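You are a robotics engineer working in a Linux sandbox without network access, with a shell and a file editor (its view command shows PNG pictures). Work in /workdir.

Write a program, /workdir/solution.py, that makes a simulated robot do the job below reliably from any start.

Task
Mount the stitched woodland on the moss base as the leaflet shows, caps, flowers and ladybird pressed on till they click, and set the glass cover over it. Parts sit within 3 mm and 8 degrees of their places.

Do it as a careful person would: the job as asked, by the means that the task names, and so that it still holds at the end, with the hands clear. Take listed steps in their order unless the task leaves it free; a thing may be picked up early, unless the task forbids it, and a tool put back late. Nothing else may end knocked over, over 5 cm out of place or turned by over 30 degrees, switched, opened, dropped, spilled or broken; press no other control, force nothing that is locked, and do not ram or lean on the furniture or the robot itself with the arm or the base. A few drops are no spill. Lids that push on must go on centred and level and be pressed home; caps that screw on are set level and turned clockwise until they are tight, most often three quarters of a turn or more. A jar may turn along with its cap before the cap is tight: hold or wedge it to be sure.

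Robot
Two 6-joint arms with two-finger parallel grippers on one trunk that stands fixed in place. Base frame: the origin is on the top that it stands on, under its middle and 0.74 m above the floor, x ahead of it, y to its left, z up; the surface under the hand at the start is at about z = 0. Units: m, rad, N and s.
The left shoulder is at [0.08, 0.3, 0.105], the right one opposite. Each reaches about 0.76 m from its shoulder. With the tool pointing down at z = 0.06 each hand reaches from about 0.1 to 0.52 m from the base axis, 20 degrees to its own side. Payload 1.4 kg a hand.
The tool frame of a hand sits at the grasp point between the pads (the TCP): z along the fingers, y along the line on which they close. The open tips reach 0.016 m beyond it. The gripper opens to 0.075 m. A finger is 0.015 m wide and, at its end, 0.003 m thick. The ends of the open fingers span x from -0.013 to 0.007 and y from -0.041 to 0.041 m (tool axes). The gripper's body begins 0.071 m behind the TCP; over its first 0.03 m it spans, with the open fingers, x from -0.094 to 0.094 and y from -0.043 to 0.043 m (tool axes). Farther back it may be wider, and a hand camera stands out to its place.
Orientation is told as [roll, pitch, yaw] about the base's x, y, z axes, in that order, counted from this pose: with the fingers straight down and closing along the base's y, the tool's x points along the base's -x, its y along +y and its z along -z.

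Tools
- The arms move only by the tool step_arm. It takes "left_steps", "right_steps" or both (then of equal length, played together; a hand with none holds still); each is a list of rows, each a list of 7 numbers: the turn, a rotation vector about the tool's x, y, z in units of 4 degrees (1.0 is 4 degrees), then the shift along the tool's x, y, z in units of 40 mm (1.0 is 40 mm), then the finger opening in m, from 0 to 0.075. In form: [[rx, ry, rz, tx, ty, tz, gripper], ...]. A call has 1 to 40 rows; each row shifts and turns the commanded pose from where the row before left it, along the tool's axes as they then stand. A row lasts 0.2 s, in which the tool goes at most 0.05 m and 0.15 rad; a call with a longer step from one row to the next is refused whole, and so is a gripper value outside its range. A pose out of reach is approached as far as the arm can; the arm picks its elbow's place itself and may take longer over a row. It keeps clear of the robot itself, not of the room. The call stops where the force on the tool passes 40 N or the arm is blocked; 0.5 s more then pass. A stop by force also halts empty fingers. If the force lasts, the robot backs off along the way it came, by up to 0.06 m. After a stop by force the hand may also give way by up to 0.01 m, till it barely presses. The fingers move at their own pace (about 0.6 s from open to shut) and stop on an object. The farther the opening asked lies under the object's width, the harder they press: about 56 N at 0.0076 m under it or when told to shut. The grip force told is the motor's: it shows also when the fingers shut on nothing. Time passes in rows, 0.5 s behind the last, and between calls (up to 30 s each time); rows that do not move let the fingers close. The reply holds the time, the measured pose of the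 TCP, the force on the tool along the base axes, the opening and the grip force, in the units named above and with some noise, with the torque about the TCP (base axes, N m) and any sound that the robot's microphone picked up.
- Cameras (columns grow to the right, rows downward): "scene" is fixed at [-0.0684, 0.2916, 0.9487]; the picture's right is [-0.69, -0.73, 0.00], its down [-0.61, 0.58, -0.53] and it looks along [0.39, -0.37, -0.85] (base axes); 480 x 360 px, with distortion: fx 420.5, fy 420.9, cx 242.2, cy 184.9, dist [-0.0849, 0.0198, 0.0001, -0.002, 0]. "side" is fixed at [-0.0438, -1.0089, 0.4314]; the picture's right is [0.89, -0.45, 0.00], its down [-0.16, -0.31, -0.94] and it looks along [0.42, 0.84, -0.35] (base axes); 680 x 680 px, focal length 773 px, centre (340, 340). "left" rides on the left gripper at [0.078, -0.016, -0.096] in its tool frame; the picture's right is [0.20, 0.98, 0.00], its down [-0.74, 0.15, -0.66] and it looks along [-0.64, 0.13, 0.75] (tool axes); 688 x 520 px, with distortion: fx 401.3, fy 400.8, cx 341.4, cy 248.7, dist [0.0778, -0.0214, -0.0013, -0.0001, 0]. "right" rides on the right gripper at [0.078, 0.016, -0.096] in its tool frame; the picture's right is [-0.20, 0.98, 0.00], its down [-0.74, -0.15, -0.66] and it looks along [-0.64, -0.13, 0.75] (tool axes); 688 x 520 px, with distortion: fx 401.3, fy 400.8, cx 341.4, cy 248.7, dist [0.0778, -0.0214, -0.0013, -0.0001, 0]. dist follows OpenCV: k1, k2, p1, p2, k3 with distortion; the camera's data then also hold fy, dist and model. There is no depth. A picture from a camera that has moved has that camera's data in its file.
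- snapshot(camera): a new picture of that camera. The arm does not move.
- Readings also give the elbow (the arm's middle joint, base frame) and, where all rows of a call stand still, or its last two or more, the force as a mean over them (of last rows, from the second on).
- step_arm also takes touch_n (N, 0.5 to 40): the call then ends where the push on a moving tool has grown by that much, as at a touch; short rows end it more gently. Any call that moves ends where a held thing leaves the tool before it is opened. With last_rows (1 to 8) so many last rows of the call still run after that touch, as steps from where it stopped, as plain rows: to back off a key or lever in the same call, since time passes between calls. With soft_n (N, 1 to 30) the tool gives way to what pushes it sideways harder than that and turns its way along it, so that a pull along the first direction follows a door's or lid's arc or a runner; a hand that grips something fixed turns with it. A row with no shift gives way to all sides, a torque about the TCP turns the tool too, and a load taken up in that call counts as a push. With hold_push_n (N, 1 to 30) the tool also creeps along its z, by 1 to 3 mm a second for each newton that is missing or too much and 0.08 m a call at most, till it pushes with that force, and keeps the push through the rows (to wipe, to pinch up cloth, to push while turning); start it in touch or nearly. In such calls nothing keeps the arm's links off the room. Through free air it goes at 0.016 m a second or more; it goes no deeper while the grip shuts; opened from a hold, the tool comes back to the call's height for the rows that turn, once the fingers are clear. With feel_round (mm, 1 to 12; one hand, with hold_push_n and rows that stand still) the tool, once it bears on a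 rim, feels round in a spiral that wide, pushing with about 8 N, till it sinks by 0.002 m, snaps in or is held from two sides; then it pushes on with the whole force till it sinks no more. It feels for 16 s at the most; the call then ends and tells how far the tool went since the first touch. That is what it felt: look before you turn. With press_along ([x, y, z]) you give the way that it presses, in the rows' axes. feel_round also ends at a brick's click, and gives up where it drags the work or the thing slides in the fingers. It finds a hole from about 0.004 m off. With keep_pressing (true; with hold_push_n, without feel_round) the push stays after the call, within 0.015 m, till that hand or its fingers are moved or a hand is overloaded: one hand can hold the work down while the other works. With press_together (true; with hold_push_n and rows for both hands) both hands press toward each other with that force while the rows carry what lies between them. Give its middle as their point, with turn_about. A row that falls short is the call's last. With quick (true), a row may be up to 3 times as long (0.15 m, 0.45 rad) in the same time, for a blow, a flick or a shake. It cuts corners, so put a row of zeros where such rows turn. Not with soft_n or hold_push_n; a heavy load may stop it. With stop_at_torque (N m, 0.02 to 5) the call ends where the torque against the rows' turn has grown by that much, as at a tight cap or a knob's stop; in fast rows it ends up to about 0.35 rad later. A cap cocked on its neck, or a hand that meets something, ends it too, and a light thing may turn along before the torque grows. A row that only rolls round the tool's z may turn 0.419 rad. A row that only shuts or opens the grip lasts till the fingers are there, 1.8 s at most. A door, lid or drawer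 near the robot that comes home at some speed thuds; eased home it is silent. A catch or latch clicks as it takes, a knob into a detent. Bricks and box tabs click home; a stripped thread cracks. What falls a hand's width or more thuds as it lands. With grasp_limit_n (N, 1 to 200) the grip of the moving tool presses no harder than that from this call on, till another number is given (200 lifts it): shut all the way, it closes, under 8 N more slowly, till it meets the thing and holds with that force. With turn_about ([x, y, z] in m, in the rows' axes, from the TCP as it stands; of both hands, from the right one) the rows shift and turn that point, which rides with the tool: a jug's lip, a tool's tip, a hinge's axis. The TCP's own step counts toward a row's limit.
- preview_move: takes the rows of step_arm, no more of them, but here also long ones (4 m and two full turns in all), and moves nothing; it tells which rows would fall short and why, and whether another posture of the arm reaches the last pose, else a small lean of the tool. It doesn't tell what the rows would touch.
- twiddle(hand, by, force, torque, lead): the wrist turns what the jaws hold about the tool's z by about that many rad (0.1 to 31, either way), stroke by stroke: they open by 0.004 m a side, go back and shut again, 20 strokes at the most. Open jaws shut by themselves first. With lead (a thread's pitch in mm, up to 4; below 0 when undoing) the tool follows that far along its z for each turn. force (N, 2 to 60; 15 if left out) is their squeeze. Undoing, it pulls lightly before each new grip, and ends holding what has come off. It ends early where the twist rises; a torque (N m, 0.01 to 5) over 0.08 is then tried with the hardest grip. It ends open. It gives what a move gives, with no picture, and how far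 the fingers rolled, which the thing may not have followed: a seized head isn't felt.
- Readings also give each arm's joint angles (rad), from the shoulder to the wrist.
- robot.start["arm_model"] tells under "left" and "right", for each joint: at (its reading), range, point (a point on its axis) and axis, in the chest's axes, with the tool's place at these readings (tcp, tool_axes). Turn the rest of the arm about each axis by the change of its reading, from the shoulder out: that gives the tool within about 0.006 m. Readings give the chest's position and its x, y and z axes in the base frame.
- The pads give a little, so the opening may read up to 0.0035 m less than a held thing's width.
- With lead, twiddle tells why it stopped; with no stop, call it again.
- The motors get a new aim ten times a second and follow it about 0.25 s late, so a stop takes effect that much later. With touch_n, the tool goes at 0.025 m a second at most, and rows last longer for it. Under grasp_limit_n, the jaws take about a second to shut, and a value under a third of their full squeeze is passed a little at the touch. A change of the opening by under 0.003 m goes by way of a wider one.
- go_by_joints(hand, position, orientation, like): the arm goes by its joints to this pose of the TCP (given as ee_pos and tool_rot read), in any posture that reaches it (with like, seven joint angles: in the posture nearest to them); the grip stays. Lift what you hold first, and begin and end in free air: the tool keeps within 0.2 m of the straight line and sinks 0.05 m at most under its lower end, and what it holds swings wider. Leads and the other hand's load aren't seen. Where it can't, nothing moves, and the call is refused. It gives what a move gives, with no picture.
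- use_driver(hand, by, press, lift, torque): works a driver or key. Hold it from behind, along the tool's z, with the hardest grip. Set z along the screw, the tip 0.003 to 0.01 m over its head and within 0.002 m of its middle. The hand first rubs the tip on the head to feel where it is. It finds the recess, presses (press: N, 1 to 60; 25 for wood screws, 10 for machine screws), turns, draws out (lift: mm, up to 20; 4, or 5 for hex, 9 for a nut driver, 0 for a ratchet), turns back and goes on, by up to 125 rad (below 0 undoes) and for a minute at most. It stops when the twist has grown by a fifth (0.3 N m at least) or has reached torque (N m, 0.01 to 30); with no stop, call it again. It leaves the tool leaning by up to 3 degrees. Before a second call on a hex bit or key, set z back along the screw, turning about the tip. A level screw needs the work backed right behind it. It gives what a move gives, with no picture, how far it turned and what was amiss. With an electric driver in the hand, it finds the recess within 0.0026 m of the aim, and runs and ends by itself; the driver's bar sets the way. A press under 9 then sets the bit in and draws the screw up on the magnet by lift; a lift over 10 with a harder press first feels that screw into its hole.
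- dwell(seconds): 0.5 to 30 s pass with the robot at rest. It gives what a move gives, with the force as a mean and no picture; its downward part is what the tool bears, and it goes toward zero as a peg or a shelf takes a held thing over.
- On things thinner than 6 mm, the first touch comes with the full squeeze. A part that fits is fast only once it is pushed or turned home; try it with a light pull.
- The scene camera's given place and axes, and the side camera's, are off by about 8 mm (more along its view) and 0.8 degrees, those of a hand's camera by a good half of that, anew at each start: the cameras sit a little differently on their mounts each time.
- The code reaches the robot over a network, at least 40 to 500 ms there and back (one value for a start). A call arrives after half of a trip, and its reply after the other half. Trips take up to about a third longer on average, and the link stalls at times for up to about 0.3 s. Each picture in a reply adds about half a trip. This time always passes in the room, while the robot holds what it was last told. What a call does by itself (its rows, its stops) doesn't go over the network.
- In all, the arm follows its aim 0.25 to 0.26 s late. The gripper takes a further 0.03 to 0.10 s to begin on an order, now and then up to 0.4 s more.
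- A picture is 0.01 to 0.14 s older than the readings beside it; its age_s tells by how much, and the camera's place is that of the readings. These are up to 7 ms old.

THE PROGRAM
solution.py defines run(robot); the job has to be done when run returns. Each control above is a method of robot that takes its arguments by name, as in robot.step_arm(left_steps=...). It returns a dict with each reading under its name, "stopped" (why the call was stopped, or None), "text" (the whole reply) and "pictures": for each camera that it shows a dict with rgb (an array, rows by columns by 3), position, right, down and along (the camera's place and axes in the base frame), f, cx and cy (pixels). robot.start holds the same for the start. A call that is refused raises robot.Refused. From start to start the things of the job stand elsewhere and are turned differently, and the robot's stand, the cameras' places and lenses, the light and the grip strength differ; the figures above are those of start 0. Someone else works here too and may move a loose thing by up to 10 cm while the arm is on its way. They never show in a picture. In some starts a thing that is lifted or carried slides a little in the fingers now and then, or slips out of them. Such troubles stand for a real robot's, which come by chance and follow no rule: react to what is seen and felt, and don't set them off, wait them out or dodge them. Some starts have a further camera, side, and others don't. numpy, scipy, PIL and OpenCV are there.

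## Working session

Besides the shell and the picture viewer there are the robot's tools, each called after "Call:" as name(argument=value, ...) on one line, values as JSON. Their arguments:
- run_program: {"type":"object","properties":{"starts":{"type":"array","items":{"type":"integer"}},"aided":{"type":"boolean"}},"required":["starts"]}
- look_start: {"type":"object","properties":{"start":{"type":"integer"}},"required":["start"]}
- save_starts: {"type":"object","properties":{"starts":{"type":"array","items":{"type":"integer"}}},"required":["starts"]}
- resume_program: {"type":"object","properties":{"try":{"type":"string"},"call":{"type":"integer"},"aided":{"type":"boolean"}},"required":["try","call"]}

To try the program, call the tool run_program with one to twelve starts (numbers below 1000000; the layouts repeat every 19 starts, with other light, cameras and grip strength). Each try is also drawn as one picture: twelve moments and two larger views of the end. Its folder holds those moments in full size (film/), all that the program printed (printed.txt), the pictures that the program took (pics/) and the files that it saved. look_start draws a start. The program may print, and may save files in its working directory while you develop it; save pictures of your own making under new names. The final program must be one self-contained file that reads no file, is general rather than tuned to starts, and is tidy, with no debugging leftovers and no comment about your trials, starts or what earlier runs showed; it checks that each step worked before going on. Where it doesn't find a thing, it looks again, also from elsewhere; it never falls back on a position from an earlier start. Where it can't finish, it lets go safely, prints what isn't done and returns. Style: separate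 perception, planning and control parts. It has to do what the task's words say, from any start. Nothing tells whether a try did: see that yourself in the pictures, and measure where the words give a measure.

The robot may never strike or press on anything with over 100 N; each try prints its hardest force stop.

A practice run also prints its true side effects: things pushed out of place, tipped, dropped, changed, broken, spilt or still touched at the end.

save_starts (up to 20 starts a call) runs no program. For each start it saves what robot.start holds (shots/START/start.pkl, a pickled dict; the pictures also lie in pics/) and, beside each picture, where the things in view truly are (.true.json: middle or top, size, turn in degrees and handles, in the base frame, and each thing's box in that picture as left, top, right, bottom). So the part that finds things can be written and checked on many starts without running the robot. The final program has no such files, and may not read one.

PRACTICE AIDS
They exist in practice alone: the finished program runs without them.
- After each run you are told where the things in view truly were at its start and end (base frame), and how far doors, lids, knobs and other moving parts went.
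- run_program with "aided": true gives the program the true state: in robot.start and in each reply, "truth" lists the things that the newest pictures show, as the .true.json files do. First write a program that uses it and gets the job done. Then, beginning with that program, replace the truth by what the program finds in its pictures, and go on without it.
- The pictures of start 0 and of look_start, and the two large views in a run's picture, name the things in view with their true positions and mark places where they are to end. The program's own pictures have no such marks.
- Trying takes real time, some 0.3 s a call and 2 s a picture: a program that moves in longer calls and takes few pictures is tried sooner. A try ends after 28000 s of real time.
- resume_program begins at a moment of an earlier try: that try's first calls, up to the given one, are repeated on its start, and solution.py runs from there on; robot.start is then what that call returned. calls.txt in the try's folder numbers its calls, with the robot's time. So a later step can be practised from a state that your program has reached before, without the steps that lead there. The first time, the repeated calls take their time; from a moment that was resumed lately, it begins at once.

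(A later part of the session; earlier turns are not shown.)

```bash
cd /workdir; cat src/20_arm_model.py src/35_scene.py src/38_segmenter.py
```

```text
# =============================================================================================
# Models: the arms
# =============================================================================================

SIDES = {"left": 1, "right": -1}
UPPER_ARM, FOREARM, WRIST_LINK = 0.264, np.array([0.245, 0.0, 0.060]), 0.074
SHOULDER_OFFSET = 0.02
WRIST_TO_TOOL = turn_y(np.pi / 2) @ shift([0.044, 0.0, 0.1664])
TOOL_DOWN = turn_y(np.pi)
FULL_OPENING = 0.075
PADS = 0.011 * Z                     # where the fingers hold a part, in the tool's frame

# Joints, alike for both arms: swivel, shoulder, elbow, wrist pitch, wrist yaw, roll.
JOINT_LOW = np.array([-2.58, -1.535, 0.035, -1.535, -1.535, -2.059])
JOINT_HIGH = np.array([2.58, 2.059, 3.054, 1.535, 1.535, 2.059])

CAMERA_MOUNT = {1: shift([0.0783, -0.01625, -0.09625]) @ turn([-0.5993, -0.4881, 1.3047]),
                -1: shift([0.0783, 0.01625, -0.09625]) @ turn([-0.5150, -0.6328, 1.6903])}


def swivel_point(side):
    return np.array([0.06, 0.3 * side, 0.105])


def link_frames(side, q):
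    """Frames of upper arm, forearm, wrist link and tool for joint angles q (may be a batch)."""
    q = np.moveaxis(np.asarray(q, float), -1, 0)
    upper = shift(swivel_point(side)) @ turn_z(q[0]) @ shift(X * SHOULDER_OFFSET) @ turn_y(q[1])
    fore = upper @ shift(Z * UPPER_ARM) @ turn_y(q[2] - np.pi / 2)
    wrist = fore @ shift(FOREARM) @ turn_y(q[3])
    tool = wrist @ shift(X * WRIST_LINK) @ turn_z(q[4]) @ turn_x(q[5]) @ WRIST_TO_TOOL
    return upper, fore, wrist, tool


def forward(side, q):
    return link_frames(side, q)[3]


def backward(side, tool):
    """Elbow-up joint angles for tool pose(s); NaN where the arm is too short."""
    flange = tool @ inverse(WRIST_TO_TOOL)
    w = flange[..., :3, 3] - swivel_point(side)
    swivel = np.arctan2(w[..., 1], w[..., 0])
    local = turn_z(-swivel) @ flange
    yaw = np.arcsin(np.clip(local[..., 1, 0], -1, 1))
    pitch = np.arctan2(-local[..., 2, 0], local[..., 0, 0])
    rest = turn_z(-yaw) @ turn_y(-pitch) @ local
    roll = np.arctan2(rest[..., 2, 1], rest[..., 1, 1])
    out = np.hypot(w[..., 0], w[..., 1]) - SHOULDER_OFFSET - WRIST_LINK * np.cos(pitch)
    up = w[..., 2] + WRIST_LINK * np.sin(pitch)
    fore = norm(FOREARM)
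    cosine = (out ** 2 + up ** 2 - UPPER_ARM ** 2 - fore ** 2) / (2 * UPPER_ARM * fore)
    bend = np.arccos(np.where(abs(cosine) < 1, cosine, np.nan))
    shoulder = np.arctan2(out, up) - np.arctan2(fore * np.sin(bend),
                                                UPPER_ARM + fore * np.cos(bend))
    elbow = bend + np.arctan2(FOREARM[2], FOREARM[0])
    return np.stack([swivel, shoulder, elbow, pitch - shoulder - elbow + np.pi / 2, yaw, roll], -1)


def gravity_torques(q):
    """Torque of the arm's own weight about each joint, in N m."""
    upper, fore, wrist, tool = link_frames(1, q)
    centre = apply(wrist, X * WRIST_LINK)
    weights = [(13.7, apply(upper, Z * UPPER_ARM / 2)), (9.8, apply(fore, FOREARM / 2)),
               (4.6, apply(wrist, [0.0555, 0, 0.05])), (10.8, apply(tool, [-0.0376, 0, -0.1187]))]
    hinges = [(frame[..., :3, 3], frame[..., :3, 1]) for frame in (upper, fore, wrist)]
    hinges.append((centre, wrist[..., :3, 2]))
    torques = np.zeros(np.shape(q))
    for j, (point, axis) in enumerate(hinges):
        moment = sum(weight * (place - point) for weight, place in weights[j:])
        torques[..., j + 1] = axis[..., 1] * moment[..., 0] - axis[..., 0] * moment[..., 1]
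    return torques


class Kinematics:
    """Where a hand and its camera truly are, given the motors' angles.

    The errors are joint offsets, sag under gravity, a shift and lean of the whole arm, and the
    camera's seat on its mount.  They are given in units of their expected spread.
    """

    USUAL = MM * np.r_[[0] * 6,  1.1, 2, 6, 13,  0, 0, -4,  0, -17.5,  0, 0, -1,  0, 0, 0]
    SPREAD = MM * np.r_[15, 10, 40, 35, 30, 45,  0.6, 4, 5, 5,  3, 3, 2,  3, 4,  4, 3, 4,  4, 4, 4]

    def __init__(self, side, errors=None):
        self.side = side
        self.errors = np.zeros(len(self.SPREAD)) if errors is None else errors
        e = self.USUAL + self.errors * self.SPREAD
        self.offsets = e[:6]
        self.sag = np.r_[0, e[6:10], 0]
        self.stand = shift(e[10:13]) @ about(swivel_point(side), turn([e[13], e[14], 0]))
        self.mount = shift(e[15:18]) @ CAMERA_MOUNT[side] @ turn(e[18:21])

    def frames(self, q, torques=None):
        torques = gravity_torques(q) if torques is None else torques
        angles = q + self.offsets + self.sag * torques
        return [self.stand @ frame for frame in link_frames(self.side, angles)]

    def tool(self, q, torques=None):
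        return self.frames(q, torques)[3]

    def motors(self, tool):
        """Motor angles that bring the tool to the pose(s); NaN where it is out of reach."""
        angles = backward(self.side, inverse(self.stand) @ tool) - self.offsets
        q = angles - self.sag * gravity_torques(angles)
        return angles - self.sag * gravity_torques(q)

    def jacobian(self, q, point):
        """How a point given in the tool's frame moves with each joint."""
        places = apply(self.tool(q + np.eye(7, 6) * 1e-5), point)
        return (places[:6] - places[6]).T / 1e-5


def joint_room(q):
    """How far the joints are from their ends and from singular postures; negative if beyond."""
    wrist = apply(link_frames(1, q)[2], X * WRIST_LINK) - swivel_point(1)
    outward = wrist[..., 0] * np.cos(q[..., 0]) + wrist[..., 1] * np.sin(q[..., 0])
    room = np.minimum(q - JOINT_LOW, JOINT_HIGH - q).min(-1)
    return np.nan_to_num(np.minimum(room, np.minimum(q[..., 2] - 0.5, 4 * outward - 0.2)), nan=-1.0)


# The robot's bulk, as balls (x, y, z, radius).  A finger's y counts from its gripping face.
FINGER_BALLS = MM * np.array([
    [5, 1.6, 14.5, 1.7], [-2, 1.6, 14.5, 1.7], [4, 2.5, 7, 2.7], [-2, 2.5, 7, 2.7],
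    [-8, 2.5, 7, 2.7], [3, 3.5, -2, 3.7], [-6, 3.5, -2, 3.7], [-15, 3.5, -2, 3.7],
    [2, 4.5, -13, 5], [-11, 4.5, -13, 5], [-24, 4.5, -13, 5], [0, 7, -26, 7.5], [-16, 7, -26, 7.5],
    [-33, 7, -26, 7.5], [-3, 11, -42, 11], [-24, 11, -42, 11], [-46, 11, -42, 11],
    [-4, 15, -60, 15], [-32, 15, -60, 15], [-60, 15, -54, 15], [-86, 15, -60, 15]])
PALM_BALLS = MM * np.array(
    [[x, y, -78, 18] for x in (-8, -44, -82) for y in (-33, -11, 11, 33)]
    + [[-44, 0, z, 35] for z in (-105, -135, -166, -195)]
    + [[x, 0, -119, 13] for x in (0, 20, 40, 60)])
LINK_BALLS = (np.array([[0, 0, z, 0.05] for z in np.linspace(0.12, UPPER_ARM, 4)]),
              np.array([[x, 0, FOREARM[2], 0.046] for x in np.linspace(0.03, FOREARM[0], 6)]),
              np.array([[0.03, 0, 0.035, 0.04], [0.065, 0, 0.075, 0.048], [0.07, 0, 0.1, 0.04]]))


def hand_balls(side, opening):
    finger = FINGER_BALLS + [0, opening / 2, 0, 0]
    camera = [0.086, -0.016 * side, -0.107, 0.024]
    return np.vstack([finger, finger * [1, -1, 1, 1], PALM_BALLS, camera])


def placed(pose, balls):
    """Balls moved by a pose or by a batch of poses."""
    centres = apply(pose, balls[:, :3])
    return np.concatenate([centres, np.broadcast_to(balls[:, 3:], centres.shape[:-1] + (1,))], -1)


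def ball_gaps(balls, others):
    """For each of the balls, its gap to the nearest of the others."""
    squares = (np.sum(balls[..., :3] ** 2, -1)[..., None] + np.sum(others[:, :3] ** 2, -1)
               - 2 * balls[..., :3] @ others[:, :3].T)
    return (np.sqrt(np.maximum(squares, 0)) - others[:, 3]).min(-1) - balls[..., 3]


def self_gap(side, q):
    """The gap between a hand and its own upper arm."""
    upper, _, _, tool = link_frames(side, q)
    balls = hand_balls(side, FULL_OPENING / 2)
    x, y, z = np.moveaxis(apply(inverse(upper) @ tool, balls[:, :3]), -1, 0)
    distance = np.sqrt(x ** 2 + y ** 2 + (z - np.clip(z, 0, UPPER_ARM)) ** 2)
    return (distance - 0.05 - balls[:, 3]).min(-1)


# =============================================================================================
# Models: the scene as it is believed to be
# =============================================================================================

# The raster on which things that are not of the kit are mapped.
CLUTTER_CORNER, CLUTTER_PITCH, CLUTTER_CELLS = np.array([-0.2, -1.1, 0.0]), 0.01, (115, 220, 45)


@dataclass(eq=False)
class Hand:
    """The state of one arm."""
    name: str
    kinematics: Kinematics
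    q: np.ndarray = None
    opening: float = FULL_OPENING
    load: Part = None
    hold: np.ndarray = None          # the load's pose in the tool's frame
    grip: object = None              # the Grip in which it took the load
    balance: np.ndarray = None       # the colour gains of its camera

    @property
    def side(self):
        return SIDES[self.name]

    @property
    def tool(self):
        return self.kinematics.tool(self.q)

    def balls(self, q):
        """The bulk of hand, load and arm at the joint angles q (may be a batch)."""
        *links, tool = self.kinematics.frames(q)
        balls = [placed(tool, hand_balls(self.side, self.opening))]
        if self.load is not None:
            balls.append(placed(tool @ self.hold, self.load.shape.balls))
        return np.concatenate(balls + list(map(placed, links, LINK_BALLS)), -2)


def prism_distance(outside, above):
    """Distance to an upright solid, from how far points are outside its outline and over it."""
    return np.where((outside > 0) & (above > 0), np.hypot(outside, above),
                    np.maximum(outside, above))


class Scene:
    def __init__(self):
        self.hands = {name: Hand(name, Kinematics(side)) for name, side in SIDES.items()}
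        self.parts = make_kit()
        self.base = None
        self.holder = None
        self.clutter = None
        self.sought = list(self.parts)

    def other(self, hand):
        return self.hands["left" if hand.name == "right" else "right"]

    def part(self, name):
        return next(part for part in self.parts if part.name == name)

    def bearer(self, part):
        """The part onto which this one is pressed, if any."""
        return self.part(part.seat) if isinstance(part.seat, str) else None

    def seat(self, part):
        """The pose in which the part is to end."""
        bearer = self.bearer(part)
        if bearer:
            return bearer.pose @ shift(Z * bearer.shape.pieces[-1][1][:, 2].min())
        if part.seat is None:
            return self.base @ shift(Z * (PLINTH_HEIGHT - BASE_HEIGHT))
        return self.base @ shift(SOCKETS[part.seat] - Z * PEG_LENGTH)

    def is_seated(self, part):
        seat = part.shape.nearest_alike(self.seat(part), part.pose)
        return (norm(apply(part.pose - seat, part.shape.middle)) < 3 * MM
                and norm(turn_vector(inverse(seat) @ part.pose)) < 8 * DEG)

    def move_base(self, pose):
        """Moves the base with all that is mounted on it."""
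        for part in self.parts:
            if part.mounted:
                part.pose = pose @ inverse(self.base) @ part.pose
        self.base = pose

    def exposed(self, shape, pose):
        """What shows of a shape at the pose: its peg may be sunk in the base or the holder."""
        return shape.without_peg if self.ground_distance(apply(pose, 5 * MM * Z)) < 0 else shape

    def resting(self):
        """The parts whose place is known and that no hand holds."""
        loads = [hand.load for hand in self.hands.values()]
        return [part for part in self.parts if part.pose is not None and part not in loads]

    def is_taken(self, shape, pose):
        """Whether a shape at the pose would lie deep in a part whose place is known."""
        balls = placed(pose, shape.balls)
        return any(ball_gaps(balls, placed(part.pose, part.shape.balls)).min()
                   < (-0.03 if "cover" in (shape.kind, part.shape.kind) else -8 * MM)
                   for part in self.resting())

    def set_clutter(self, heights):
        levels = np.arange(CLUTTER_CELLS[2]) * CLUTTER_PITCH
        free = levels >= heights[..., None]
        self.clutter = ((distance_transform_edt(free) - 1) * CLUTTER_PITCH).astype(np.float32)

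    def outside_holder(self, points):
        local = abs(apply(inverse(self.holder), points)[..., :2]) - HOLDER_SIZE / 2
        return prism_distance(local[..., 0], local[..., 1])

    def table_room(self, points):
        """How far points on the table are from the base and the holder."""
        room = norm(points[..., :2] - self.base[:2, 3], axis=-1) - BASE_RADIUS
        return room if self.holder is None else np.minimum(room, self.outside_holder(points))

    def ground_distance(self, points):
        """How far points are from the table, the base and the holder."""
        gap = z = points[..., 2]
        if self.base is not None:
            radius = norm(points[..., :2] - self.base[:2, 3], axis=-1)
            gap = np.minimum(gap, prism_distance(radius - MOSS_RADIUS, z - BASE_HEIGHT))
            gap = np.minimum(gap, prism_distance(radius - BASE_RADIUS, z - PLINTH_HEIGHT))
        if self.holder is not None:
            gap = np.minimum(gap, prism_distance(self.outside_holder(points), z - HOLDER_HEIGHT))
        return gap

    def fixed_distance(self, points):
        """How far points are from the robot's stand, the clutter and where sought parts may be."""
        x, y, z = np.moveaxis(points, -1, 0)
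        feet = prism_distance(np.hypot(x - 0.06, abs(y) - 0.3) - 0.05, z - 0.10)
        mast = np.hypot(x + 0.32 * np.maximum(z - 0.06, 0), y) - np.where(z < 0.08, 0.045, 0.035)
        plates = prism_distance(prism_distance(abs(x - 0.06) - 0.042, abs(abs(y) - 0.3) - 0.106),
                                z - 0.026)
        gap = np.minimum(plates, np.minimum(feet, mast))
        unseen = [part.shape.height for part in self.sought if part.pose is None]
        if unseen:
            off_feet = np.hypot(x - 0.06, abs(y) - 0.3)
            gap = np.minimum(gap, z - np.minimum(max(unseen) + 0.01, off_feet + 0.03))
        return np.minimum(gap, self.clutter_distance(points))

    def clutter_distance(self, points):
        cells = np.rint((points - CLUTTER_CORNER) / CLUTTER_PITCH).astype(int)
        index = np.ravel_multi_index(np.moveaxis(cells, -1, 0), CLUTTER_CELLS, mode="clip")
        return self.clutter.ravel()[index]


# =============================================================================================
# Perception: a small convolutional network that tells the material at each place of a picture
# =============================================================================================

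SEGMENTER_SHAPES = ((9, 12, 24), (1, 96, 32), (9, 32, 32), (1, 128, 48), (9, 48, 48), (9, 48, 48),
                    (1, 192, 40), (9, 40, 40), (9, 40, 40), (1, 40, 48), (9, 48, 48), (9, 48, 32),
                    (9, 32, 32), (9, 32, 24), (9, 24, 32), (1, 32, 24))


@lru_cache
def segmenter_layers():
    """Weights (taps, inputs, outputs) and biases of each layer."""
    stream = io.BytesIO(zlib.decompress(base64.b85decode("".join(SEGMENTER_WEIGHTS.split()))))
    layers = []
    for shape in SEGMENTER_SHAPES:
        scale, bias = np.frombuffer(stream.read(4 * shape[2]), "<f2").astype("f4").reshape(2, -1)
        weights = np.frombuffer(stream.read(np.prod(shape)), np.int8).reshape(shape)
        layers.append((weights * scale, bias))
    return layers


def colour_balance(pictures):
    """Gains that give the wooden table, which fills most of the pictures, a standard colour."""
    pixels = np.vstack([rgb[::8, ::8].reshape(-1, 3) for rgb in pictures]) + 1.0
    hues, hue = np.log(pixels[:, :2] / pixels[:, 1:]), (0.16, 0.28)
    for reach in (0.15, 0.07, 0.04, 0.04):
        wooden = (norm(hues - hue, axis=1) < reach) & (pixels[:, 0] > 110)
        hue = np.median(hues[wooden], 0)
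    return np.float32((180, 153, 117) / np.median(pixels[wooden], 0))


def convolve(image, weights, bias):
    if len(weights) == 1:
        return image @ weights[0] + bias
    windows = sliding_window_view(np.pad(image, ((1, 1), (1, 1), (0, 0))), (3, 3, image.shape[2]))
    result = np.empty(image.shape[:2] + bias.shape, np.float32)
    for row, out in zip(windows, result):
        np.add(row.reshape(len(row), -1) @ weights.reshape(-1, len(bias)), bias, out=out)
    return result


def segment(rgb):
    """The two likeliest materials of each 2x2 block of pixels, and their shares (of 255)."""
    layers = iter(segmenter_layers())

    def layer(image):
        image = convolve(image, *next(layers))
        return np.maximum(image, 0, out=image)

    def refine(image):
        return np.add(image, layer(image), out=image)

    def halve(image):
        rows, columns = image.shape[0] // 2, image.shape[1] // 2
        return image.reshape(rows, 2, columns, -1).swapaxes(1, 2).reshape(rows, columns, -1)

    def double(image):
        return image.repeat(2, 1).repeat(2, 0)

    height, width = rgb.shape[:2]
    padded = np.pad(rgb, ((0, -height % 16), (0, -width % 16), (0, 0)), "edge").astype(np.float32)
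    opponents = np.float32([[0.6, 3, 0], [0.6, -3, 3], [0.6, 0, -3]])
    fine = layer(halve((np.log(padded + 16) - 4.8) @ opponents))
    medium = refine(layer(halve(fine)))
    coarse = refine(refine(layer(halve(medium))))
    coarse += double(layer(refine(refine(layer(halve(coarse))))))
    medium += double(layer(refine(coarse)))
    fine += double(layer(refine(medium)))
    odds = convolve(layer(fine), *next(layers))[:height // 2, :width // 2]
    labels = [odds.argmax(-1, keepdims=True)]
    odds -= np.take_along_axis(odds, labels[0], -1)
    total = np.exp(np.maximum(odds, -30, out=odds), out=odds) @ np.ones((len(MATERIALS), 1), "f4")
    np.put_along_axis(odds, labels[0], 0, -1)
    labels.append(odds.argmax(-1, keepdims=True))
    shares = [255 / total, 255 / total * np.take_along_axis(odds, labels[1], -1)]
    return np.array(labels, np.uint8)[..., 0], np.rint(shares).astype(np.uint8)[..., 0]
```

```bash
cd /workdir; cat src/40_views.py src/45_calibration.py
```

```text
# =============================================================================================
# Perception: pictures
# =============================================================================================

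class View:
    """A picture of a hand's camera, with the motors' angles and the camera's estimated pose."""

    def __init__(self, hand, picture, opening, balance=None):
        self.hand, self.opening, self.rgb, self.balance = hand, opening, picture["rgb"], balance
        self.doubt = 0.7             # how far off the pose may be, in pixels
        self.size = np.array(self.rgb.shape[1::-1])
        self.focal = np.array([picture["f"], picture.get("fy", picture["f"])])
        self.centre = np.array([picture["cx"], picture["cy"]])
        self.distortion = np.array(picture.get("dist", np.zeros(5)), float)
        u, _, vt = np.linalg.svd(np.array([picture[k] for k in ("right", "down", "along")]).T)
        self.pose = shift(picture["position"])
        self.pose[:3, :3] = u @ vt
        self.q = backward(SIDES[hand], self.pose @ inverse(CAMERA_MOUNT[SIDES[hand]]))

    @property
    def eye(self):
        return self.pose[:3, 3]

    def project(self, points, pose=None):
        """Pixels at which world points appear."""
        pose = self.pose if pose is None else pose
        local = (points - pose[:3, 3]) @ pose[:3, :3]
        flat = np.where(local[..., 2:] > MM, local[..., :2] / np.maximum(local[..., 2:], MM), 9.0)
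        k1, k2, p1, p2 = self.distortion[:4]
        r2 = np.minimum(np.sum(flat ** 2, -1, keepdims=True), 2.0)
        tangential = np.array([p2, p1])
        gain = 1 + r2 * (k1 + k2 * r2) + 2 * (flat @ tangential)[..., None]
        return (flat * gain + r2 * tangential) * self.focal + self.centre

    def bearings(self, pixels):
        """Unit directions, in the camera's own axes, of the rays through (n, 2) pixels."""
        flat = ((np.reshape(pixels, (-1, 1, 2)) - self.centre) / self.focal).astype(float)
        if not len(flat):
            return np.zeros((0, 3))
        flat = cv2.undistortPoints(flat, np.eye(3), self.distortion)[:, 0]
        return unit(np.c_[flat, np.ones(len(flat))])

    def rays(self, pixels):
        return self.bearings(pixels) @ self.pose[:3, :3].T

    def on_level(self, pixels, height):
        """Where the rays through the pixels meet a level plane."""
        rays = self.rays(pixels)
        return self.eye + rays * (height - self.eye[2]) / np.minimum(rays[:, 2:], -1e-3)

    def contains(self, pixels, border=2):
        inside = (pixels > border) & (pixels < self.size - 1 - border)
        return inside[..., 0] & inside[..., 1]

    @cached_property
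    def segments(self):
        return segment(np.minimum(self.rgb * self.balance, 255))

    def shed(self):
        """Keeps only the materials of the picture, which take far less memory."""
        self.segments, self.rgb = self.segments, None
        return self

    @property
    def labels(self):
        return self.segments[0][0]

    def material_at(self, pixels):
        """The likeliest material at the pixels; beyond the picture, as if the robot hid it."""
        cells = np.clip(pixels + 0.5, 0, self.size - 1).astype(int) // 2
        return np.where(self.contains(pixels), self.labels[cells[..., 1], cells[..., 0]], ROBOT)

    def share(self, materials, pixels):
        """How much of the picture at each pixel is of the material given for it."""
        labels, shares = (maps.reshape(2, -1) for maps in self.segments)
        fine, cell = np.modf(np.clip((pixels - 0.5) / 2, 0, self.size / 2 - 1.001))
        columns, total = self.size[0] // 2, 0
        corner = (cell[..., 1] * columns + cell[..., 0]).astype(int)
        for i, j in itertools.product((0, 1), (0, 1)):
            at = corner + i + j * columns
            weight = abs(1 - i - fine[..., 0]) * abs(1 - j - fine[..., 1])
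            total = total + weight * (shares[:, at] * (labels[:, at] == materials)).max(0)
        return total / 255

    @cached_property
    def blobs(self):
        """For each material of the parts, the middles of its patches, in pixels."""
        found = {}
        for material in range(ROBOT + 1, len(MATERIALS)):
            mask = (self.labels == material).astype(np.uint8)
            _, _, stats, middles = cv2.connectedComponentsWithStats(mask)
            found[material] = 2 * middles[1:][stats[1:, cv2.CC_STAT_AREA] >= 10] + 0.5
        return found


def sample(image, pixels):
    """The image's values at a 2-D array of fractional pixels."""
    return cv2.remap(image, pixels.astype(np.float32), None, cv2.INTER_LINEAR,
                     borderMode=cv2.BORDER_REPLICATE)


def square_grid(half, pitch):
    """Points of a square raster in the plane z = 0."""
    ticks = np.arange(-round(half / pitch), round(half / pitch) + 1) * pitch
    return np.stack(np.broadcast_arrays(ticks[None], ticks[:, None], 0.0), -1)


def best_match(image, template):
    """Correlation and sub-pixel offset from the image's middle of the template's best match."""
    scores = cv2.matchTemplate(image, template, cv2.TM_CCOEFF_NORMED)
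    _, best, _, (i, j) = cv2.minMaxLoc(scores)
    if not (0 < i < scores.shape[1] - 1 and 0 < j < scores.shape[0] - 1):
        return -1.0, np.zeros(2)
    before, after = scores[[j, j - 1], [i - 1, i]], scores[[j, j + 1], [i + 1, i]]
    fine = 0.5 * (before - after) / np.minimum(before - 2 * best + after, -1e-9)
    return best, np.array([i, j]) + fine - (np.array(scores.shape[::-1]) - 1) / 2


# =============================================================================================
# Perception: landmarks, and the calibration of the arms from them
# =============================================================================================

FINGER_TIP = np.array([5.0, 1.7, 13.5]) * MM


def finger_tips(opening):
    """Where the two finger tips that the camera sees are, in the tool's frame."""
    return (FINGER_TIP + Y * opening / 2) * np.array([[1, 1, 1], [1, -1, 1]])


def find_finger_tips(view):
    """Pixels of the tips of the dark fingers, which point up in the picture."""
    grey = view.rgb.mean(-1).astype(np.float32)
    tips = view.project(finger_tips(view.opening), CAMERA_MOUNT[SIDES[view.hand]])
    for tip in tips:
        for size, darkness in ((120, 0.3), (30, 0.5)):
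            patch = cv2.resize(cv2.getRectSubPix(grey, (size, size), tuple(tip)), None,
                               fx=4, fy=4, interpolation=cv2.INTER_CUBIC)
            dark, light = np.percentile(patch, 3), np.median(patch[:2 * size])
            mask = patch <= dark + darkness * (light - dark)
            _, labels, stats, _ = cv2.connectedComponentsWithStats(mask.astype(np.uint8))
            rows, columns = np.nonzero(labels == 1 + np.argmax(stats[1:, cv2.CC_STAT_AREA]))
            tip += (np.array([columns[:1600].mean(), rows[:1600].mean()]) + 0.5) / 4 - size / 2
    return tips


def nudged(pose, change):
    """The pose after a small shift (mm) and turn (degrees) along its own axes."""
    step = turn(change[3:] * DEG)
    step[:3, 3] = change[:3] * MM
    return pose @ step


def resect(view, points, pixels, doubt):
    """The camera pose near the view's own from which the points appear at the pixels."""
    def residuals(change):
        miss = view.project(points, nudged(view.pose, change)) - pixels
        return np.r_[soften(miss.ravel() / 0.2, doubt), change / doubt * [1, 1, 1, 4, 4, 4]]

    return nudged(view.pose, least_squares(residuals, np.zeros(6), rounds=20))


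@lru_cache
def rim_template(slot):
    """The light rim of a round socket or of a slot, as seen from above."""
    x, y, _ = np.moveaxis(square_grid(12, 0.25), -1, 0)
    away = np.hypot(x, y) - 5.5
    if slot:
        away = np.minimum(np.hypot(np.maximum(abs(x) - 8.3, 0), abs(y) - 4.4),
                          np.hypot(x + 8.3, np.maximum(abs(y) - 4.4, 0)))
    return np.exp(-away ** 2).astype(np.float32)


def match_socket_pattern(spots):
    """Turn and shift, as complex numbers, that lay the sockets on the spots, or None."""
    spots, sockets = spots[:, 0] + 1j * spots[:, 1], SOCKETS[:, 0] + 1j * SOCKETS[:, 1]
    i, j = np.nonzero(~np.eye(len(spots), dtype=bool))
    a, b = np.triu_indices(len(sockets), 1)
    gain = (spots[i] - spots[j])[:, None] / (sockets[a] - sockets[b])
    offset = spots[i, None] - gain * sockets[a]
    likely = abs(np.log(abs(gain))) < 0.2
    if not likely.any():
        return None
    gain, offset = gain[likely], offset[likely]
    miss = abs((gain[:, None] * sockets + offset[:, None])[..., None] - spots).min(-1)
    score = np.maximum(1 - (miss / (6 * MM)) ** 2, 0).sum(-1)
    best = np.argmax(score)
    return (gain[best], offset[best]) if score[best] > 5.3 else None


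def find_sockets(view, near):
    """Finds the empty base: its rough pose, and which sockets show at which pixels; or None."""
    grid = square_grid(0.15, MM) + [near[0], near[1], BASE_HEIGHT]
    green = sample(view.rgb[..., 1], view.project(grid))
    dark = green < 0.5 * np.percentile(green[110:190, 110:190], 70)
    _, _, stats, middles = cv2.connectedComponentsWithStats(dark.astype(np.uint8), connectivity=4)
    holes = (stats[:, cv2.CC_STAT_AREA] > 30) & (stats[:, 2:4].max(1) < 22)
    match = match_socket_pattern(middles[holes][:30] * MM + grid[0, 0, :2])
    if match is None:
        return None
    gain, offset = match
    base = shift([offset.real, offset.imag, BASE_HEIGHT]) @ turn_z(np.angle(gain))
    pixels = view.project(apply(base, SOCKETS * abs(gain)))
    seen = np.ones(len(SOCKETS), bool)
    pale = view.rgb[..., 0].astype(np.float32) + view.rgb[..., 2]
    for search in (5 * MM, 3 * MM, 2 * MM):
        pose = resect(view, apply(base, SOCKETS[seen]), pixels[seen], 15.0)
        for k, socket in enumerate(SOCKETS):
            window = view.project(apply(base, socket + square_grid(12 * MM + search, MM / 4)), pose)
            patch = sample(pale, window)
            score, move = best_match(np.maximum(patch - np.median(patch), 0),
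                                     rim_template(k >= FIRST_SLOT))
            seen[k] = score > 0.7 and view.contains(window).all()
            pixels[k] = view.project(apply(base, socket + np.r_[move, 0] * MM / 4), pose)
    return (base, np.flatnonzero(seen), pixels[seen]) if seen.sum() >= 5 else None


def find_features(view):
    """Distinct spots of a picture outside the fingers: their bearings and descriptions."""
    grey = cv2.cvtColor(view.rgb, cv2.COLOR_RGB2GRAY)
    free = cv2.erode(np.uint8(view.labels != ROBOT), np.ones((9, 9))).repeat(2, 0).repeat(2, 1)
    spots, descriptions = cv2.SIFT_create(500, contrastThreshold=0.03).detectAndCompute(grey, free)
    if not spots:
        return np.zeros((0, 3)), np.zeros((0, 128), np.float32)
    return view.bearings(np.array([spot.pt for spot in spots]) - 0.25), unit(np.sqrt(descriptions))


def ray_gaps(eyes_a, rays_a, eyes_b, rays_b):
    """For pairs of rays: the angle by which they miss each other, and where they come closest."""
    across = np.cross(rays_a, rays_b)
    sine = np.maximum(norm(across, axis=-1), 1e-6)
    between = eyes_b - eyes_a
    along_a = np.sum(np.cross(between, rays_b) * across, -1) / sine ** 2
    along_b = np.sum(np.cross(between, rays_a) * across, -1) / sine ** 2
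    gap = np.sum(between * across, -1) / sine
    return gap / np.maximum(np.hypot(along_a, along_b), 0.1), eyes_a + rays_a * along_a[:, None]


def match_features(views):
    """Rows of (view a, bearing in a, view b, bearing in b) for spots that two views share."""
    features = [find_features(view) for view in views]
    rows = [np.zeros((0, 8))]
    for a, b in itertools.combinations(range(len(views)), 2):
        (bearings_a, words_a), (bearings_b, words_b) = features[a], features[b]
        if min(len(words_a), len(words_b)) < 2:
            continue
        unlike = 1 - words_a @ words_b.T
        first, second = np.partition(unlike, 1, axis=1)[:, :2].T
        in_a, in_b = bearings_a, bearings_b[unlike.argmin(1)]
        rays_a, rays_b = in_a @ views[a].pose[:3, :3].T, in_b @ views[b].pose[:3, :3].T
        gap, point = ray_gaps(views[a].eye, rays_a, views[b].eye, rays_b)
        good = np.flatnonzero((first < 0.6 * second) & (first < 0.08) & (abs(gap) < 0.025)
                              & (abs(point[:, 2] - 0.1) < 0.14)
                              & (angle_between(rays_a, rays_b) > 0.1))
        if len(good) >= 3:
            good = good[::1 + len(good) // 12]
            rows.append(np.c_[np.full(len(good), a), in_a[good], np.full(len(good), b), in_b[good]])
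    return np.concatenate(rows)


class Calibration:
    """Estimates the errors of both arms and the pose of the base from what the cameras saw."""

    def __init__(self):
        self.arms = {hand: Kinematics(side) for hand, side in SIDES.items()}
        self.base = None
        self.views, self.tips, self.sockets = [], [], []
        self.matches = np.zeros((0, 8))

    def add(self, view, near):
        """Takes in a view, and the sockets in it of the base, which is near the point."""
        self.views.append(view)
        found = find_sockets(view, near) if view.contains(view.project(near)) else None
        if found:
            self.base = found[0]
            self.sockets.append((view, *found[1:]))

    def sightings(self, hand):
        return sum(view.hand == hand for view, _, _ in self.sockets)

    def finish(self, tip_views):
        """Fits the errors to the sockets and finger tips, and then to all spots that views share."""
        self.tips = [(view, find_finger_tips(view)) for view in tip_views]
        self.solve(50)
        self.solve(1.5)
        self.matches = match_features(self.views)
        self.solve(4)
        self.solve(1.2)

    def camera_pose(self, view):
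        return self.arms[view.hand].tool(view.q) @ self.arms[view.hand].mount

    def solve(self, tolerance):
        """Refits; misses over the tolerance (pixels) count less."""
        hands = np.array([view.hand for view in self.views])
        q = np.array([view.q for view in self.views])
        torques = gravity_torques(q)
        a, b = self.matches[:, 0].astype(int), self.matches[:, 4].astype(int)
        base_before = self.base

        def unpack(x):
            arms = {hand: Kinematics(SIDES[hand], errors)
                    for hand, errors in zip(SIDES, np.split(x[3:], 2))}
            return arms, base_before @ shift([x[0] / 100, x[1] / 100, 0]) @ turn_z(x[2] / 20)

        def misses(x):
            arms, base = unpack(x)
            poses = np.zeros((len(q), 4, 4))
            for hand, arm in arms.items():
                own = hands == hand
                poses[own] = arm.tool(q[own], torques[own]) @ arm.mount
            sockets = [view.project(apply(base, SOCKETS[seen]), poses[self.views.index(view)])
                       - pixels for view, seen, pixels in self.sockets]
            tips = [view.project(finger_tips(view.opening), arms[view.hand].mount) - pixels
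                    for view, pixels in self.tips]
            gaps, _ = ray_gaps(
                poses[a, :3, 3], np.einsum("nij,nj->ni", poses[a, :3, :3], self.matches[:, 1:4]),
                poses[b, :3, 3], np.einsum("nij,nj->ni", poses[b, :3, :3], self.matches[:, 5:]))
            return np.concatenate(sockets).ravel(), np.ravel(tips), gaps * self.views[0].focal[0]

        def residuals(x):
            sockets, tips, gaps = misses(x)
            return np.r_[soften(np.r_[sockets, gaps], tolerance), 4 * soften(tips, tolerance), x]

        x = least_squares(residuals, np.r_[0, 0, 0, self.arms["left"].errors,
                                           self.arms["right"].errors], rounds=12)
        self.arms, self.base = unpack(x)
        for view in self.views:
            view.pose = self.camera_pose(view)
```

```bash
cd /workdir; cat src/50_parts.py src/52_surroundings.py
```

```text
# =============================================================================================
# Perception: the poses of the parts
# =============================================================================================

# How well a pose is known beforehand: shifts (mm) and turns (degrees) about x, y and z.
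STANDING = np.array([30, 30, 3, 0.7, 0.7, 60])
LYING = np.array([30, 30, 3, 8, 8, 60])
NEARLY_KNOWN = np.array([2.5, 2.5, 1.0, 0.4, 0.4, 3])
OFFERED = np.array([3, 3, 3, 0.5, 0.5, 0.5])
IN_HAND = np.array([2, 0.7, 0.6, 1, 2.5, 1])         # z is along the camera's line of sight
IN_SEAT = np.array([0.3, 0.3, 3, 1.5, 1.5, 1.5])
RING_HEIGHT, RING_THICKNESS = 1.5 * MM, 5.5 * MM


def ring_outline(view, pose):
    """The two edges of the cover's brass ring, in the form of outline()."""
    spokes = turn_z(np.arange(60) * np.pi / 30)[:, :3, 0]
    ring = spokes * COVER_RADIUS + Z * RING_HEIGHT
    across = unit(np.cross(np.cross(Z, spokes), ring - apply(inverse(pose), view.eye)))
    points = np.vstack([ring + side * across * RING_THICKNESS / 2 for side in (1, -1)])
    pixels = view.project(apply(pose, points))
    return (points, pixels, unit(pixels - np.roll(pixels, len(ring), 0)),
            np.full(len(points), MATERIAL["brass"]))


def outline(view, shape, pose):
    """Points on the visible edges of a shape's pieces, their pixels, normals and materials."""
    eye_height = apply(inverse(pose), view.eye)[2]
    pieces = []
    for material, corners in shape.pieces:
        pixels = view.project(apply(pose, corners))
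        if material == OTHER or not view.contains(pixels, -400).all():
            continue
        hull = cv2.convexHull(pixels.astype(np.float32), returnPoints=False)[:, 0]
        sides = pixels[np.roll(hull, -1)] - pixels[hull]
        normals = unit(sides[:, ::-1] * [1, -1])
        run = np.r_[0, np.cumsum(norm(sides, axis=1))]
        places = np.interp(np.arange(1, run[-1], 2 + run[-1] / 80), run, np.arange(len(run)))
        side, along = places.astype(int), places[:, None] % 1
        points = corners[hull[side]] * (1 - along) + corners[np.roll(hull, -1)[side]] * along
        depth = max(corners[:, 2].min() - eye_height, eye_height - corners[:, 2].max())
        pieces.append((material, depth, points, normals[side],
                       normals, np.sum(normals * pixels[hull], 1)))
    edges = [ring_outline(view, pose) if shape.kind == "cover" else
             (np.zeros((0, 3)), np.zeros((0, 2)), np.zeros((0, 2)), np.zeros(0, int))]
    for material, depth, points, normals, own, _ in pieces:
        pixels = view.project(apply(pose, points))
        shown = np.ones(len(points), bool)
        for other, other_depth, _, _, walls, offsets in pieces:
            if walls is not own and (other == material or other_depth < depth):
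                shown &= ((pixels + normals) @ walls.T - offsets).max(1) > 0.5
                shown &= (pixels @ walls.T - offsets).max(1) > (0 if other == material else 1.5)
        edges.append((points[shown], pixels[shown], normals[shown], np.full(shown.sum(), material)))
    return [np.concatenate(column) for column in zip(*edges)]


def find_edges(view, shape, pose, reach):
    """How far out the picture has its edge at each point of the outline; NaN for no edge.

    Points at which something else may hide the shape are left out.
    """
    points, pixels, normals, materials = outline(view, shape, pose)
    steps = np.linspace(-reach, reach, 17)
    share = view.share(materials[:, None], pixels[:, None] + normals[:, None] * steps[:, None])
    inner, outer = share[:, :-1], share[:, 1:]
    places = steps[:-1] + (inner - 0.5) / np.maximum(inner - outer, 1e-3) * reach / 8
    places = np.where((inner >= 0.5) & (outer < 0.5), places, np.inf)
    misses = np.take_along_axis(places, abs(places).argmin(1)[:, None], 1)[:, 0]
    found = np.isfinite(misses)
    beyond = view.material_at(pixels + normals * np.where(found, misses + 2.5, -1)[:, None])
    free = (beyond < ROBOT) | np.isin(beyond, materials)
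    return points[free], normals[free], np.where(found, misses, np.nan)[free]


def fit_pose(shape, views, guess, doubt, frame=None, reaches=(8, 4, 2, 2)):
    """The pose near the guess at which the shape's outline lies on the edges in the views.

    doubt is the spread of the guess along and about the axes of the frame, and reaches are how
    far (mm) edges are sought in each round.  Each view may be a little off as a whole, and its
    edges a little wide.
    """
    frame = shift(apply(guess, shape.middle)) if frame is None else frame
    pose, axes, pivot = guess, frame[:3, :3], apply(inverse(guess), frame[:3, 3])
    for reach in reaches:
        middle = apply(pose, pivot)
        so_far = np.r_[(middle - frame[:3, 3]) @ axes / MM,
                       turn_vector(pose @ inverse(guess)) @ axes / DEG, np.zeros(3 * len(views))]
        stiffness = np.r_[doubt, np.ravel([(view.doubt, view.doubt, 0.25) for view in views])] ** -2.0
        slopes, misses, scales = [], [], []
        for k, view in enumerate(views):
            pixels = max(reach * MM * view.focal[0] / norm(middle - view.eye), 3)
            points, normals, miss = find_edges(view, shape, pose, pixels)
            found = ~np.isnan(miss)
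            points, normals = apply(pose, points[found]), normals[found]
            moved = view.project(points[:, None] + np.eye(4, 3) * MM)
            gradient = np.einsum("nij,nj->ni", moved[:, :3] - moved[:, 3:], normals)
            slope = np.zeros((len(points), len(stiffness)))
            slope[:, :3] = gradient @ axes
            slope[:, 3:6] = np.cross(points - middle, gradient) @ axes * DEG / MM
            slope[:, 6 + 3 * k:9 + 3 * k] = np.c_[normals, np.ones(len(points))]
            slopes.append(slope)
            misses.append(miss[found])
            scales.append(np.full(len(points), pixels / 7))
        slope, miss, scale = map(np.concatenate, (slopes, misses, scales))
        move = np.zeros(len(stiffness))
        for leniency in (3, 1.5, 1, 1):
            weighted = slope.T / (1 + ((miss - slope @ move) / (leniency * scale)) ** 2)
            move = np.linalg.solve(weighted @ slope + np.diag(stiffness),
                                   weighted @ miss - stiffness * so_far)
        pose = shift(axes @ move[:3] * MM) @ about(middle, turn(axes @ move[3:6] * DEG)) @ pose
    return pose


def agreement(shape, views, pose):
    """The share of the shape's outline that lies on edges in the views, from 0 to 1."""
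    misses = np.concatenate([[], *(find_edges(view, shape, pose, 4)[2] for view in views)])
    return np.nansum(1 - (misses / 4) ** 2) / (len(misses) + 5)


def fit_held(hand, views):
    """The pose of a hand's load, which may have slid or swung round, and its agreement."""
    shape, tool, fits = hand.load.shape, hand.tool, []
    sight = apply(hand.hold, shape.middle) - hand.kinematics.mount[:3, 3]
    frame = tool @ shift(PADS) @ turn_y(np.arctan2(sight[0], sight[2]))
    swings = DEG * np.array([0, -12, 12, -25, 25, -45, 45, -70, 70])
    for slide, swing in itertools.product((0, 8 * MM), swings):
        guess = shift(-Z * slide) @ tool @ about(PADS, turn_y(swing)) @ hand.hold
        doubt = IN_HAND * (2 if slide or swing else 1)
        pose = fit_pose(shape, views, guess, doubt, frame, (6, 3, 1.5, 1.5))
        score = agreement(shape, views, pose)
        fits.append((pose, score - 0.08 * bool(slide or swing) - 0.05 * abs(swing)))
        if score > 0.6:
            break
    return max(fits, key=lambda fit: fit[1])


def clearest_views(views, shape, pose, count):
    """The views that show a place best, from directions that differ."""
    probes = apply(pose, shape.balls[:, :3])
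    if shape.kind == "cover":
        probes = apply(pose, shape.corners[:24])
    lines = np.array([view.eye for view in views]) - probes.mean(0)
    worth = np.array([np.mean(view.material_at(view.project(probes)) != ROBOT) ** 2
                      for view in views]) / norm(lines, axis=1)
    chosen = []
    while len(chosen) < count and worth.max() > 0.05:
        best = worth.argmax()
        chosen.append(views[best])
        worth *= np.minimum(0.4 + angle_between(lines, lines[best]), 1)
        worth[best] = 0
    return chosen


def guess_poses(scene, shape, views, count):
    """Rough resting poses of a shape that put its pieces on patches of their materials."""
    material = [m for m, _ in shape.pieces if MATERIALS[m] not in ("wood", "brass")][-1]
    corners = np.vstack([corners for m, corners in shape.pieces if m == material])
    guesses = []
    for k, rest in enumerate(shape.rests):
        turned = turn_z(np.arange(1 if k == 0 and shape.is_round else 24) * np.pi / 12) @ rest
        centres = apply(turned, corners.mean(0))
        for level in (0, HOLDER_HEIGHT, BASE_HEIGHT):
            sunk = k == 0 and level > 0 and shape.has_peg
            height = level - sunk * PEG_LENGTH + centres[0, 2]
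            spots = np.vstack([view.on_level(view.blobs[material], height) for view in views])
            _, first = np.unique(np.rint(spots / (4 * MM)), axis=0, return_index=True)
            spots = spots[first][norm(spots[first], axis=1) < 0.85]
            spots = spots[scene.ground_distance(spots * [1, 1, 0] + Z * level) < 0.02]
            guesses.append((shift(spots[:, None] - centres) @ turned).reshape(-1, 4, 4))
    guesses = np.concatenate(guesses)
    probes = [(m, c.mean(0) + 0.33 * np.ptp(c, axis=0) * way)
              for m, c in shape.pieces for way in (X, -X, Z, -Z)]
    materials, points = (np.array(column) for column in zip(*probes))
    points = apply(guesses, points)
    own = np.isin(np.arange(len(MATERIALS)), materials)
    hits, looks = np.zeros(len(guesses)), np.full(len(guesses), len(probes) / 2)
    for view in views:
        near = view.contains(view.project(points[:, 0]), -60)
        seen = view.material_at(view.project(points[near]))
        hits[near] += own[seen].sum(1) + (seen == materials).sum(1)
        looks[near] += (own[seen] | (seen < ROBOT)).sum(1)
    score, best = hits / looks, []
    while len(best) < count and len(score) and score.max() > 0.6:
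        k = score.argmax()
        best.append(guesses[k])
        score[norm(points - points[k], axis=-1)[:, 2::4].max(1) < 0.3 * shape.height] = 0
    if shape.kind == "snail":
        best += [pose @ shift(-5 * MM * X) @ turn_z(np.pi) for pose in best[:2]]
    return best


def guess_cover(views):
    """The place on the table at which most brass lies on a circle of the cover's size."""
    pitch = 4 * MM
    votes = np.zeros((300, 600), np.float32)
    corner = np.array([-0.2, -1.2, 0])
    for view in views:
        pixels = 2 * np.argwhere(view.labels == MATERIAL["brass"])[:, ::-1] + 0.5
        cells = np.rint((view.on_level(pixels, RING_HEIGHT) - corner) / pitch)[:, :2]
        cells = cells[np.all((cells >= 0) & (cells < votes.shape), 1)].astype(int)
        votes[cells[:, 0], cells[:, 1]] += 1
    ring = np.exp(-((norm(square_grid(0.11, pitch), axis=-1) - COVER_RADIUS) / pitch) ** 2)
    score = cv2.filter2D(np.sqrt(votes), -1, ring, borderType=cv2.BORDER_CONSTANT)
    return shift(corner + pitch * np.r_[np.unravel_index(score.argmax(), score.shape), 0])


def find_parts(scene, parts, views):
    """Gives those of the parts a pose that the views show resting somewhere.

    Returns the places where the others may be.
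    """
    candidates = []
    for part in parts:
        shape = part.shape
        cover = shape.kind == "cover"
        for guess in [guess_cover(views)] if cover else guess_poses(scene, shape, views, 6):
            some = clearest_views(views, shape, guess, 6)
            if some:
                shown = scene.exposed(shape, guess)
                pose = fit_pose(shown, some, guess, STANDING if guess[2, 2] > 0.9 else LYING)
                unlikely = 0.05 * (pose[2, 2] < 0.8 and not shape.has_peg) + 0.25 / len(some) ** 2
                candidates.append((agreement(shown, some, pose) - unlikely, part, pose))
    candidates.sort(key=lambda candidate: -candidate[0])
    hints = {}
    for score, part, pose in candidates:
        if part.pose is None and score > 0.2 and not scene.is_taken(part.shape, pose):
            if score > 0.45:
                part.pose = pose
            else:
                hints.setdefault(part, apply(pose, part.shape.middle))
    return list(hints.values())


def is_well_seen(part, views):
    """Whether the views that agree on the part are near enough and far enough apart to fix it."""
    lines = [view.eye - part.middle for view in clearest_views(views, part.shape, part.pose, 6)
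             if agreement(part.shape, [view], part.pose) > 0.3]
    knowledge = sum(((np.eye(3) - np.outer(unit(line), unit(line))) / (line @ line) for line in lines),
                    np.zeros((3, 3)))
    return np.linalg.eigvalsh(knowledge)[0] > 2


# =============================================================================================
# Perception: the base, the holder and what else stands about
# =============================================================================================

FARTHEST = 0.72                      # the arms stay within this distance ahead


def material_votes(views, points, material):
    """For each point, in how many views it lies on the material, and in how many on other ground."""
    hits, misses = np.zeros((2,) + points.shape[:-1], np.float32)
    for view in views:
        seen = view.material_at(view.project(points))
        hits += seen == material
        misses += (seen < ROBOT) & (seen != material)
    return hits, misses


def guess_place(views, material, height, radius):
    """The rough middle of the large thing that is of the material; None if it does not show."""
    pitch = 8 * MM
    grid = square_grid(0.9, pitch)[:, 100:200] + Z * height
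    hits, misses = material_votes(views, grid, material)
    disc = (norm(square_grid(radius, pitch), axis=-1) <= radius).astype(np.float32)
    score = cv2.filter2D((hits - misses) / (hits + misses + 0.5), -1, disc / disc.sum())
    return grid.reshape(-1, 3)[score.argmax()] if score.max() > 0.25 else None


def find_holder(views):
    """The pose of the board in which the tall parts stand; None if there is none."""
    near = guess_place(views, HOLDER, HOLDER_HEIGHT, 0.13)
    if near is None:
        return None
    grid = square_grid(0.22, 2 * MM) + near
    inside = np.ones(grid.shape[:2], bool)
    for points in (grid, grid * [1, 1, 0]):
        hits, misses = material_votes(views, points, HOLDER)
        inside &= hits > 4 * misses
    inside = cv2.morphologyEx(inside.astype(np.uint8), cv2.MORPH_OPEN, np.ones((5, 5)))
    _, labels, stats, _ = cv2.connectedComponentsWithStats(inside)
    if len(stats) < 2:
        return None
    points = grid[labels == 1 + stats[1:, cv2.CC_STAT_AREA].argmax()][:, :2]
    middle, size, angle = cv2.minAreaRect((points / MM).astype(np.float32))
    return shift(np.r_[middle, 0] * MM) @ turn_z((angle + 90 * (size[0] > size[1])) * DEG)


def table_cells():
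    indices = np.moveaxis(np.indices(CLUTTER_CELLS[:2] + (1,))[..., 0], 0, -1)
    return CLUTTER_CORNER + CLUTTER_PITCH * indices


def unknown_clutter():
    """Heights that things at the back of the table are not expected to pass."""
    return np.interp(table_cells()[..., 0], [0.46, 0.6, FARTHEST - 0.01, FARTHEST],
                     [0, 0.19, 0.27, 0.45])


def map_clutter(views):
    """Heights up to which each cell of the table may be taken by things that are not of the kit.

    A point is free if the cameras have seen the table or the kit through it.
    """
    cells = table_cells()
    heights = np.zeros(CLUTTER_CELLS[:2])
    x, y = cells[..., 0], cells[..., 1]
    taken = (x > 0.04) & ((x > 0.115) | (abs(y) > 0.42))
    levels = np.r_[0.01:0.06:0.01, 0.06:0.31:0.02]
    for level, above in zip(levels, levels[1:]):
        points = cells[taken] + Z * level
        through, blocked = np.zeros((2, len(points)))
        for view in views:
            seen = view.material_at(view.project(points))
            downward = view.eye[2] - level > 0.25 * norm(points - view.eye, axis=1)
            through += (seen != OTHER) & (seen != ROBOT) & downward
            blocked += seen == OTHER
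        taken[taken] = through < 1 + (blocked > 3)
        heights[taken] = above
    return np.where(x > FARTHEST, 0.45, np.minimum(heights, leaflet_slope(heights > 0)))


def leaflet_slope(taken):
    """Limits to the heights of cells: what covers much of the table is a leaflet, and leans back."""
    large = cv2.morphologyEx(taken.astype(np.uint8), cv2.MORPH_OPEN, np.ones((13, 1))) > 0
    large &= np.arange(len(taken))[:, None] * CLUTTER_PITCH + CLUTTER_CORNER[0] > 0.42
    return np.where(large, 0.01 + 1.5 * CLUTTER_PITCH * np.cumsum(large, 0), np.inf)


MOSS_PITCH = 0.5 * MM


def moss_picture(view, pose, base, half):
    """The moss as seen from straight above, and where it is in plain view."""
    pixels = view.project(apply(base, square_grid(half, MOSS_PITCH)), pose)
    grey = np.log(sample(view.rgb[..., 1], pixels).astype(np.float32) + 16)
    return grey - cv2.blur(grey, (15, 15)), view.material_at(pixels) == BASE


def learn_moss(calibration):
    """A picture of the empty moss in the base's frame, from the steepest views of it."""
    base, pictures = calibration.base, []
    for view, seen, pixels in sorted(calibration.sockets,
                                     key=lambda s: -unit(s[0].eye - base[:3, 3])[2])[:12]:
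        pose = resect(view, apply(base, SOCKETS[seen]), pixels, 1.0)
        pictures.append(moss_picture(view, pose, base, MOSS_RADIUS))
    grey, shown = (np.array(column, np.float32) for column in zip(*pictures))
    return (grey * shown).sum(0) / np.maximum(shown.sum(0), 1)


def match_moss(view, base, moss):
    """The camera's pose according to the moss's pattern, given the base's; None without a match."""
    pose, half = view.pose, 16
    for search in (10, 3):
        grey, shown = moss_picture(view, pose, base, MOSS_RADIUS + search * MOSS_PITCH)
        points, moves = [], []
        for i, j in itertools.product(range(half + 2, len(moss) - half, 24), repeat=2):
            point = np.array([j - len(moss) // 2, i - len(moss) // 2, 0]) * MOSS_PITCH
            window = np.s_[i - half:i + half + 2 * search + 1, j - half:j + half + 2 * search + 1]
            if norm(point) < MOSS_RADIUS - 0.011 and shown[window].mean() > 0.95:
                score, move = best_match(grey[window],
                                         moss[i - half:i + half + 1, j - half:j + half + 1])
                if score > 0.55:
                    points.append(point)
                    moves.append(np.r_[move, 0] * MOSS_PITCH)
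        if len(points) < 10:
            return None
        pixels = view.project(apply(base, np.add(points, moves)), pose)
        points = apply(base, np.array(points))
        pose = resect(view, points, pixels, 2.0)
    return pose if np.sum(norm(view.project(points, pose) - pixels, axis=1) < 1) >= 10 else None


def refind_base(view, near, moss):
    """The rough pose of a base whose middle is near the point, at any heading; None if unseen."""
    grey, shown = moss_picture(view, view.pose, shift(near), MOSS_RADIUS + 0.025)
    grey = cv2.pyrDown(grey * cv2.erode(shown.astype(np.float32), np.ones((15, 15))))
    disc = norm(square_grid(MOSS_RADIUS, MOSS_PITCH), axis=-1) < MOSS_RADIUS - 5 * MM
    template, matches = cv2.pyrDown(moss * disc), []
    for angle in np.arange(0, 360, 1.5):
        rotation = cv2.getRotationMatrix2D((len(template) // 2,) * 2, -angle, 1)
        score, move = best_match(grey, cv2.warpAffine(template, rotation, template.shape))
        matches.append((score, shift(near + np.r_[move, 0] * 2 * MOSS_PITCH) @ turn_z(angle * DEG)))
    score, pose = max(matches, key=lambda match: match[0])
    return pose if score > 0.2 else None


def locate_base(view, guess, moss):
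    """The pose of the base, which is within some 2 cm of the guess; None if it is not there."""
    guess = shift([*guess[:2, 3], BASE_HEIGHT]) @ turn_z(heading(guess))
    camera = match_moss(view, guess, moss)
    if camera is None:
        guess = refind_base(view, guess[:3, 3], moss)
        camera = None if guess is None else match_moss(view, guess, moss)
    return None if camera is None else view.pose @ inverse(camera) @ guess
```

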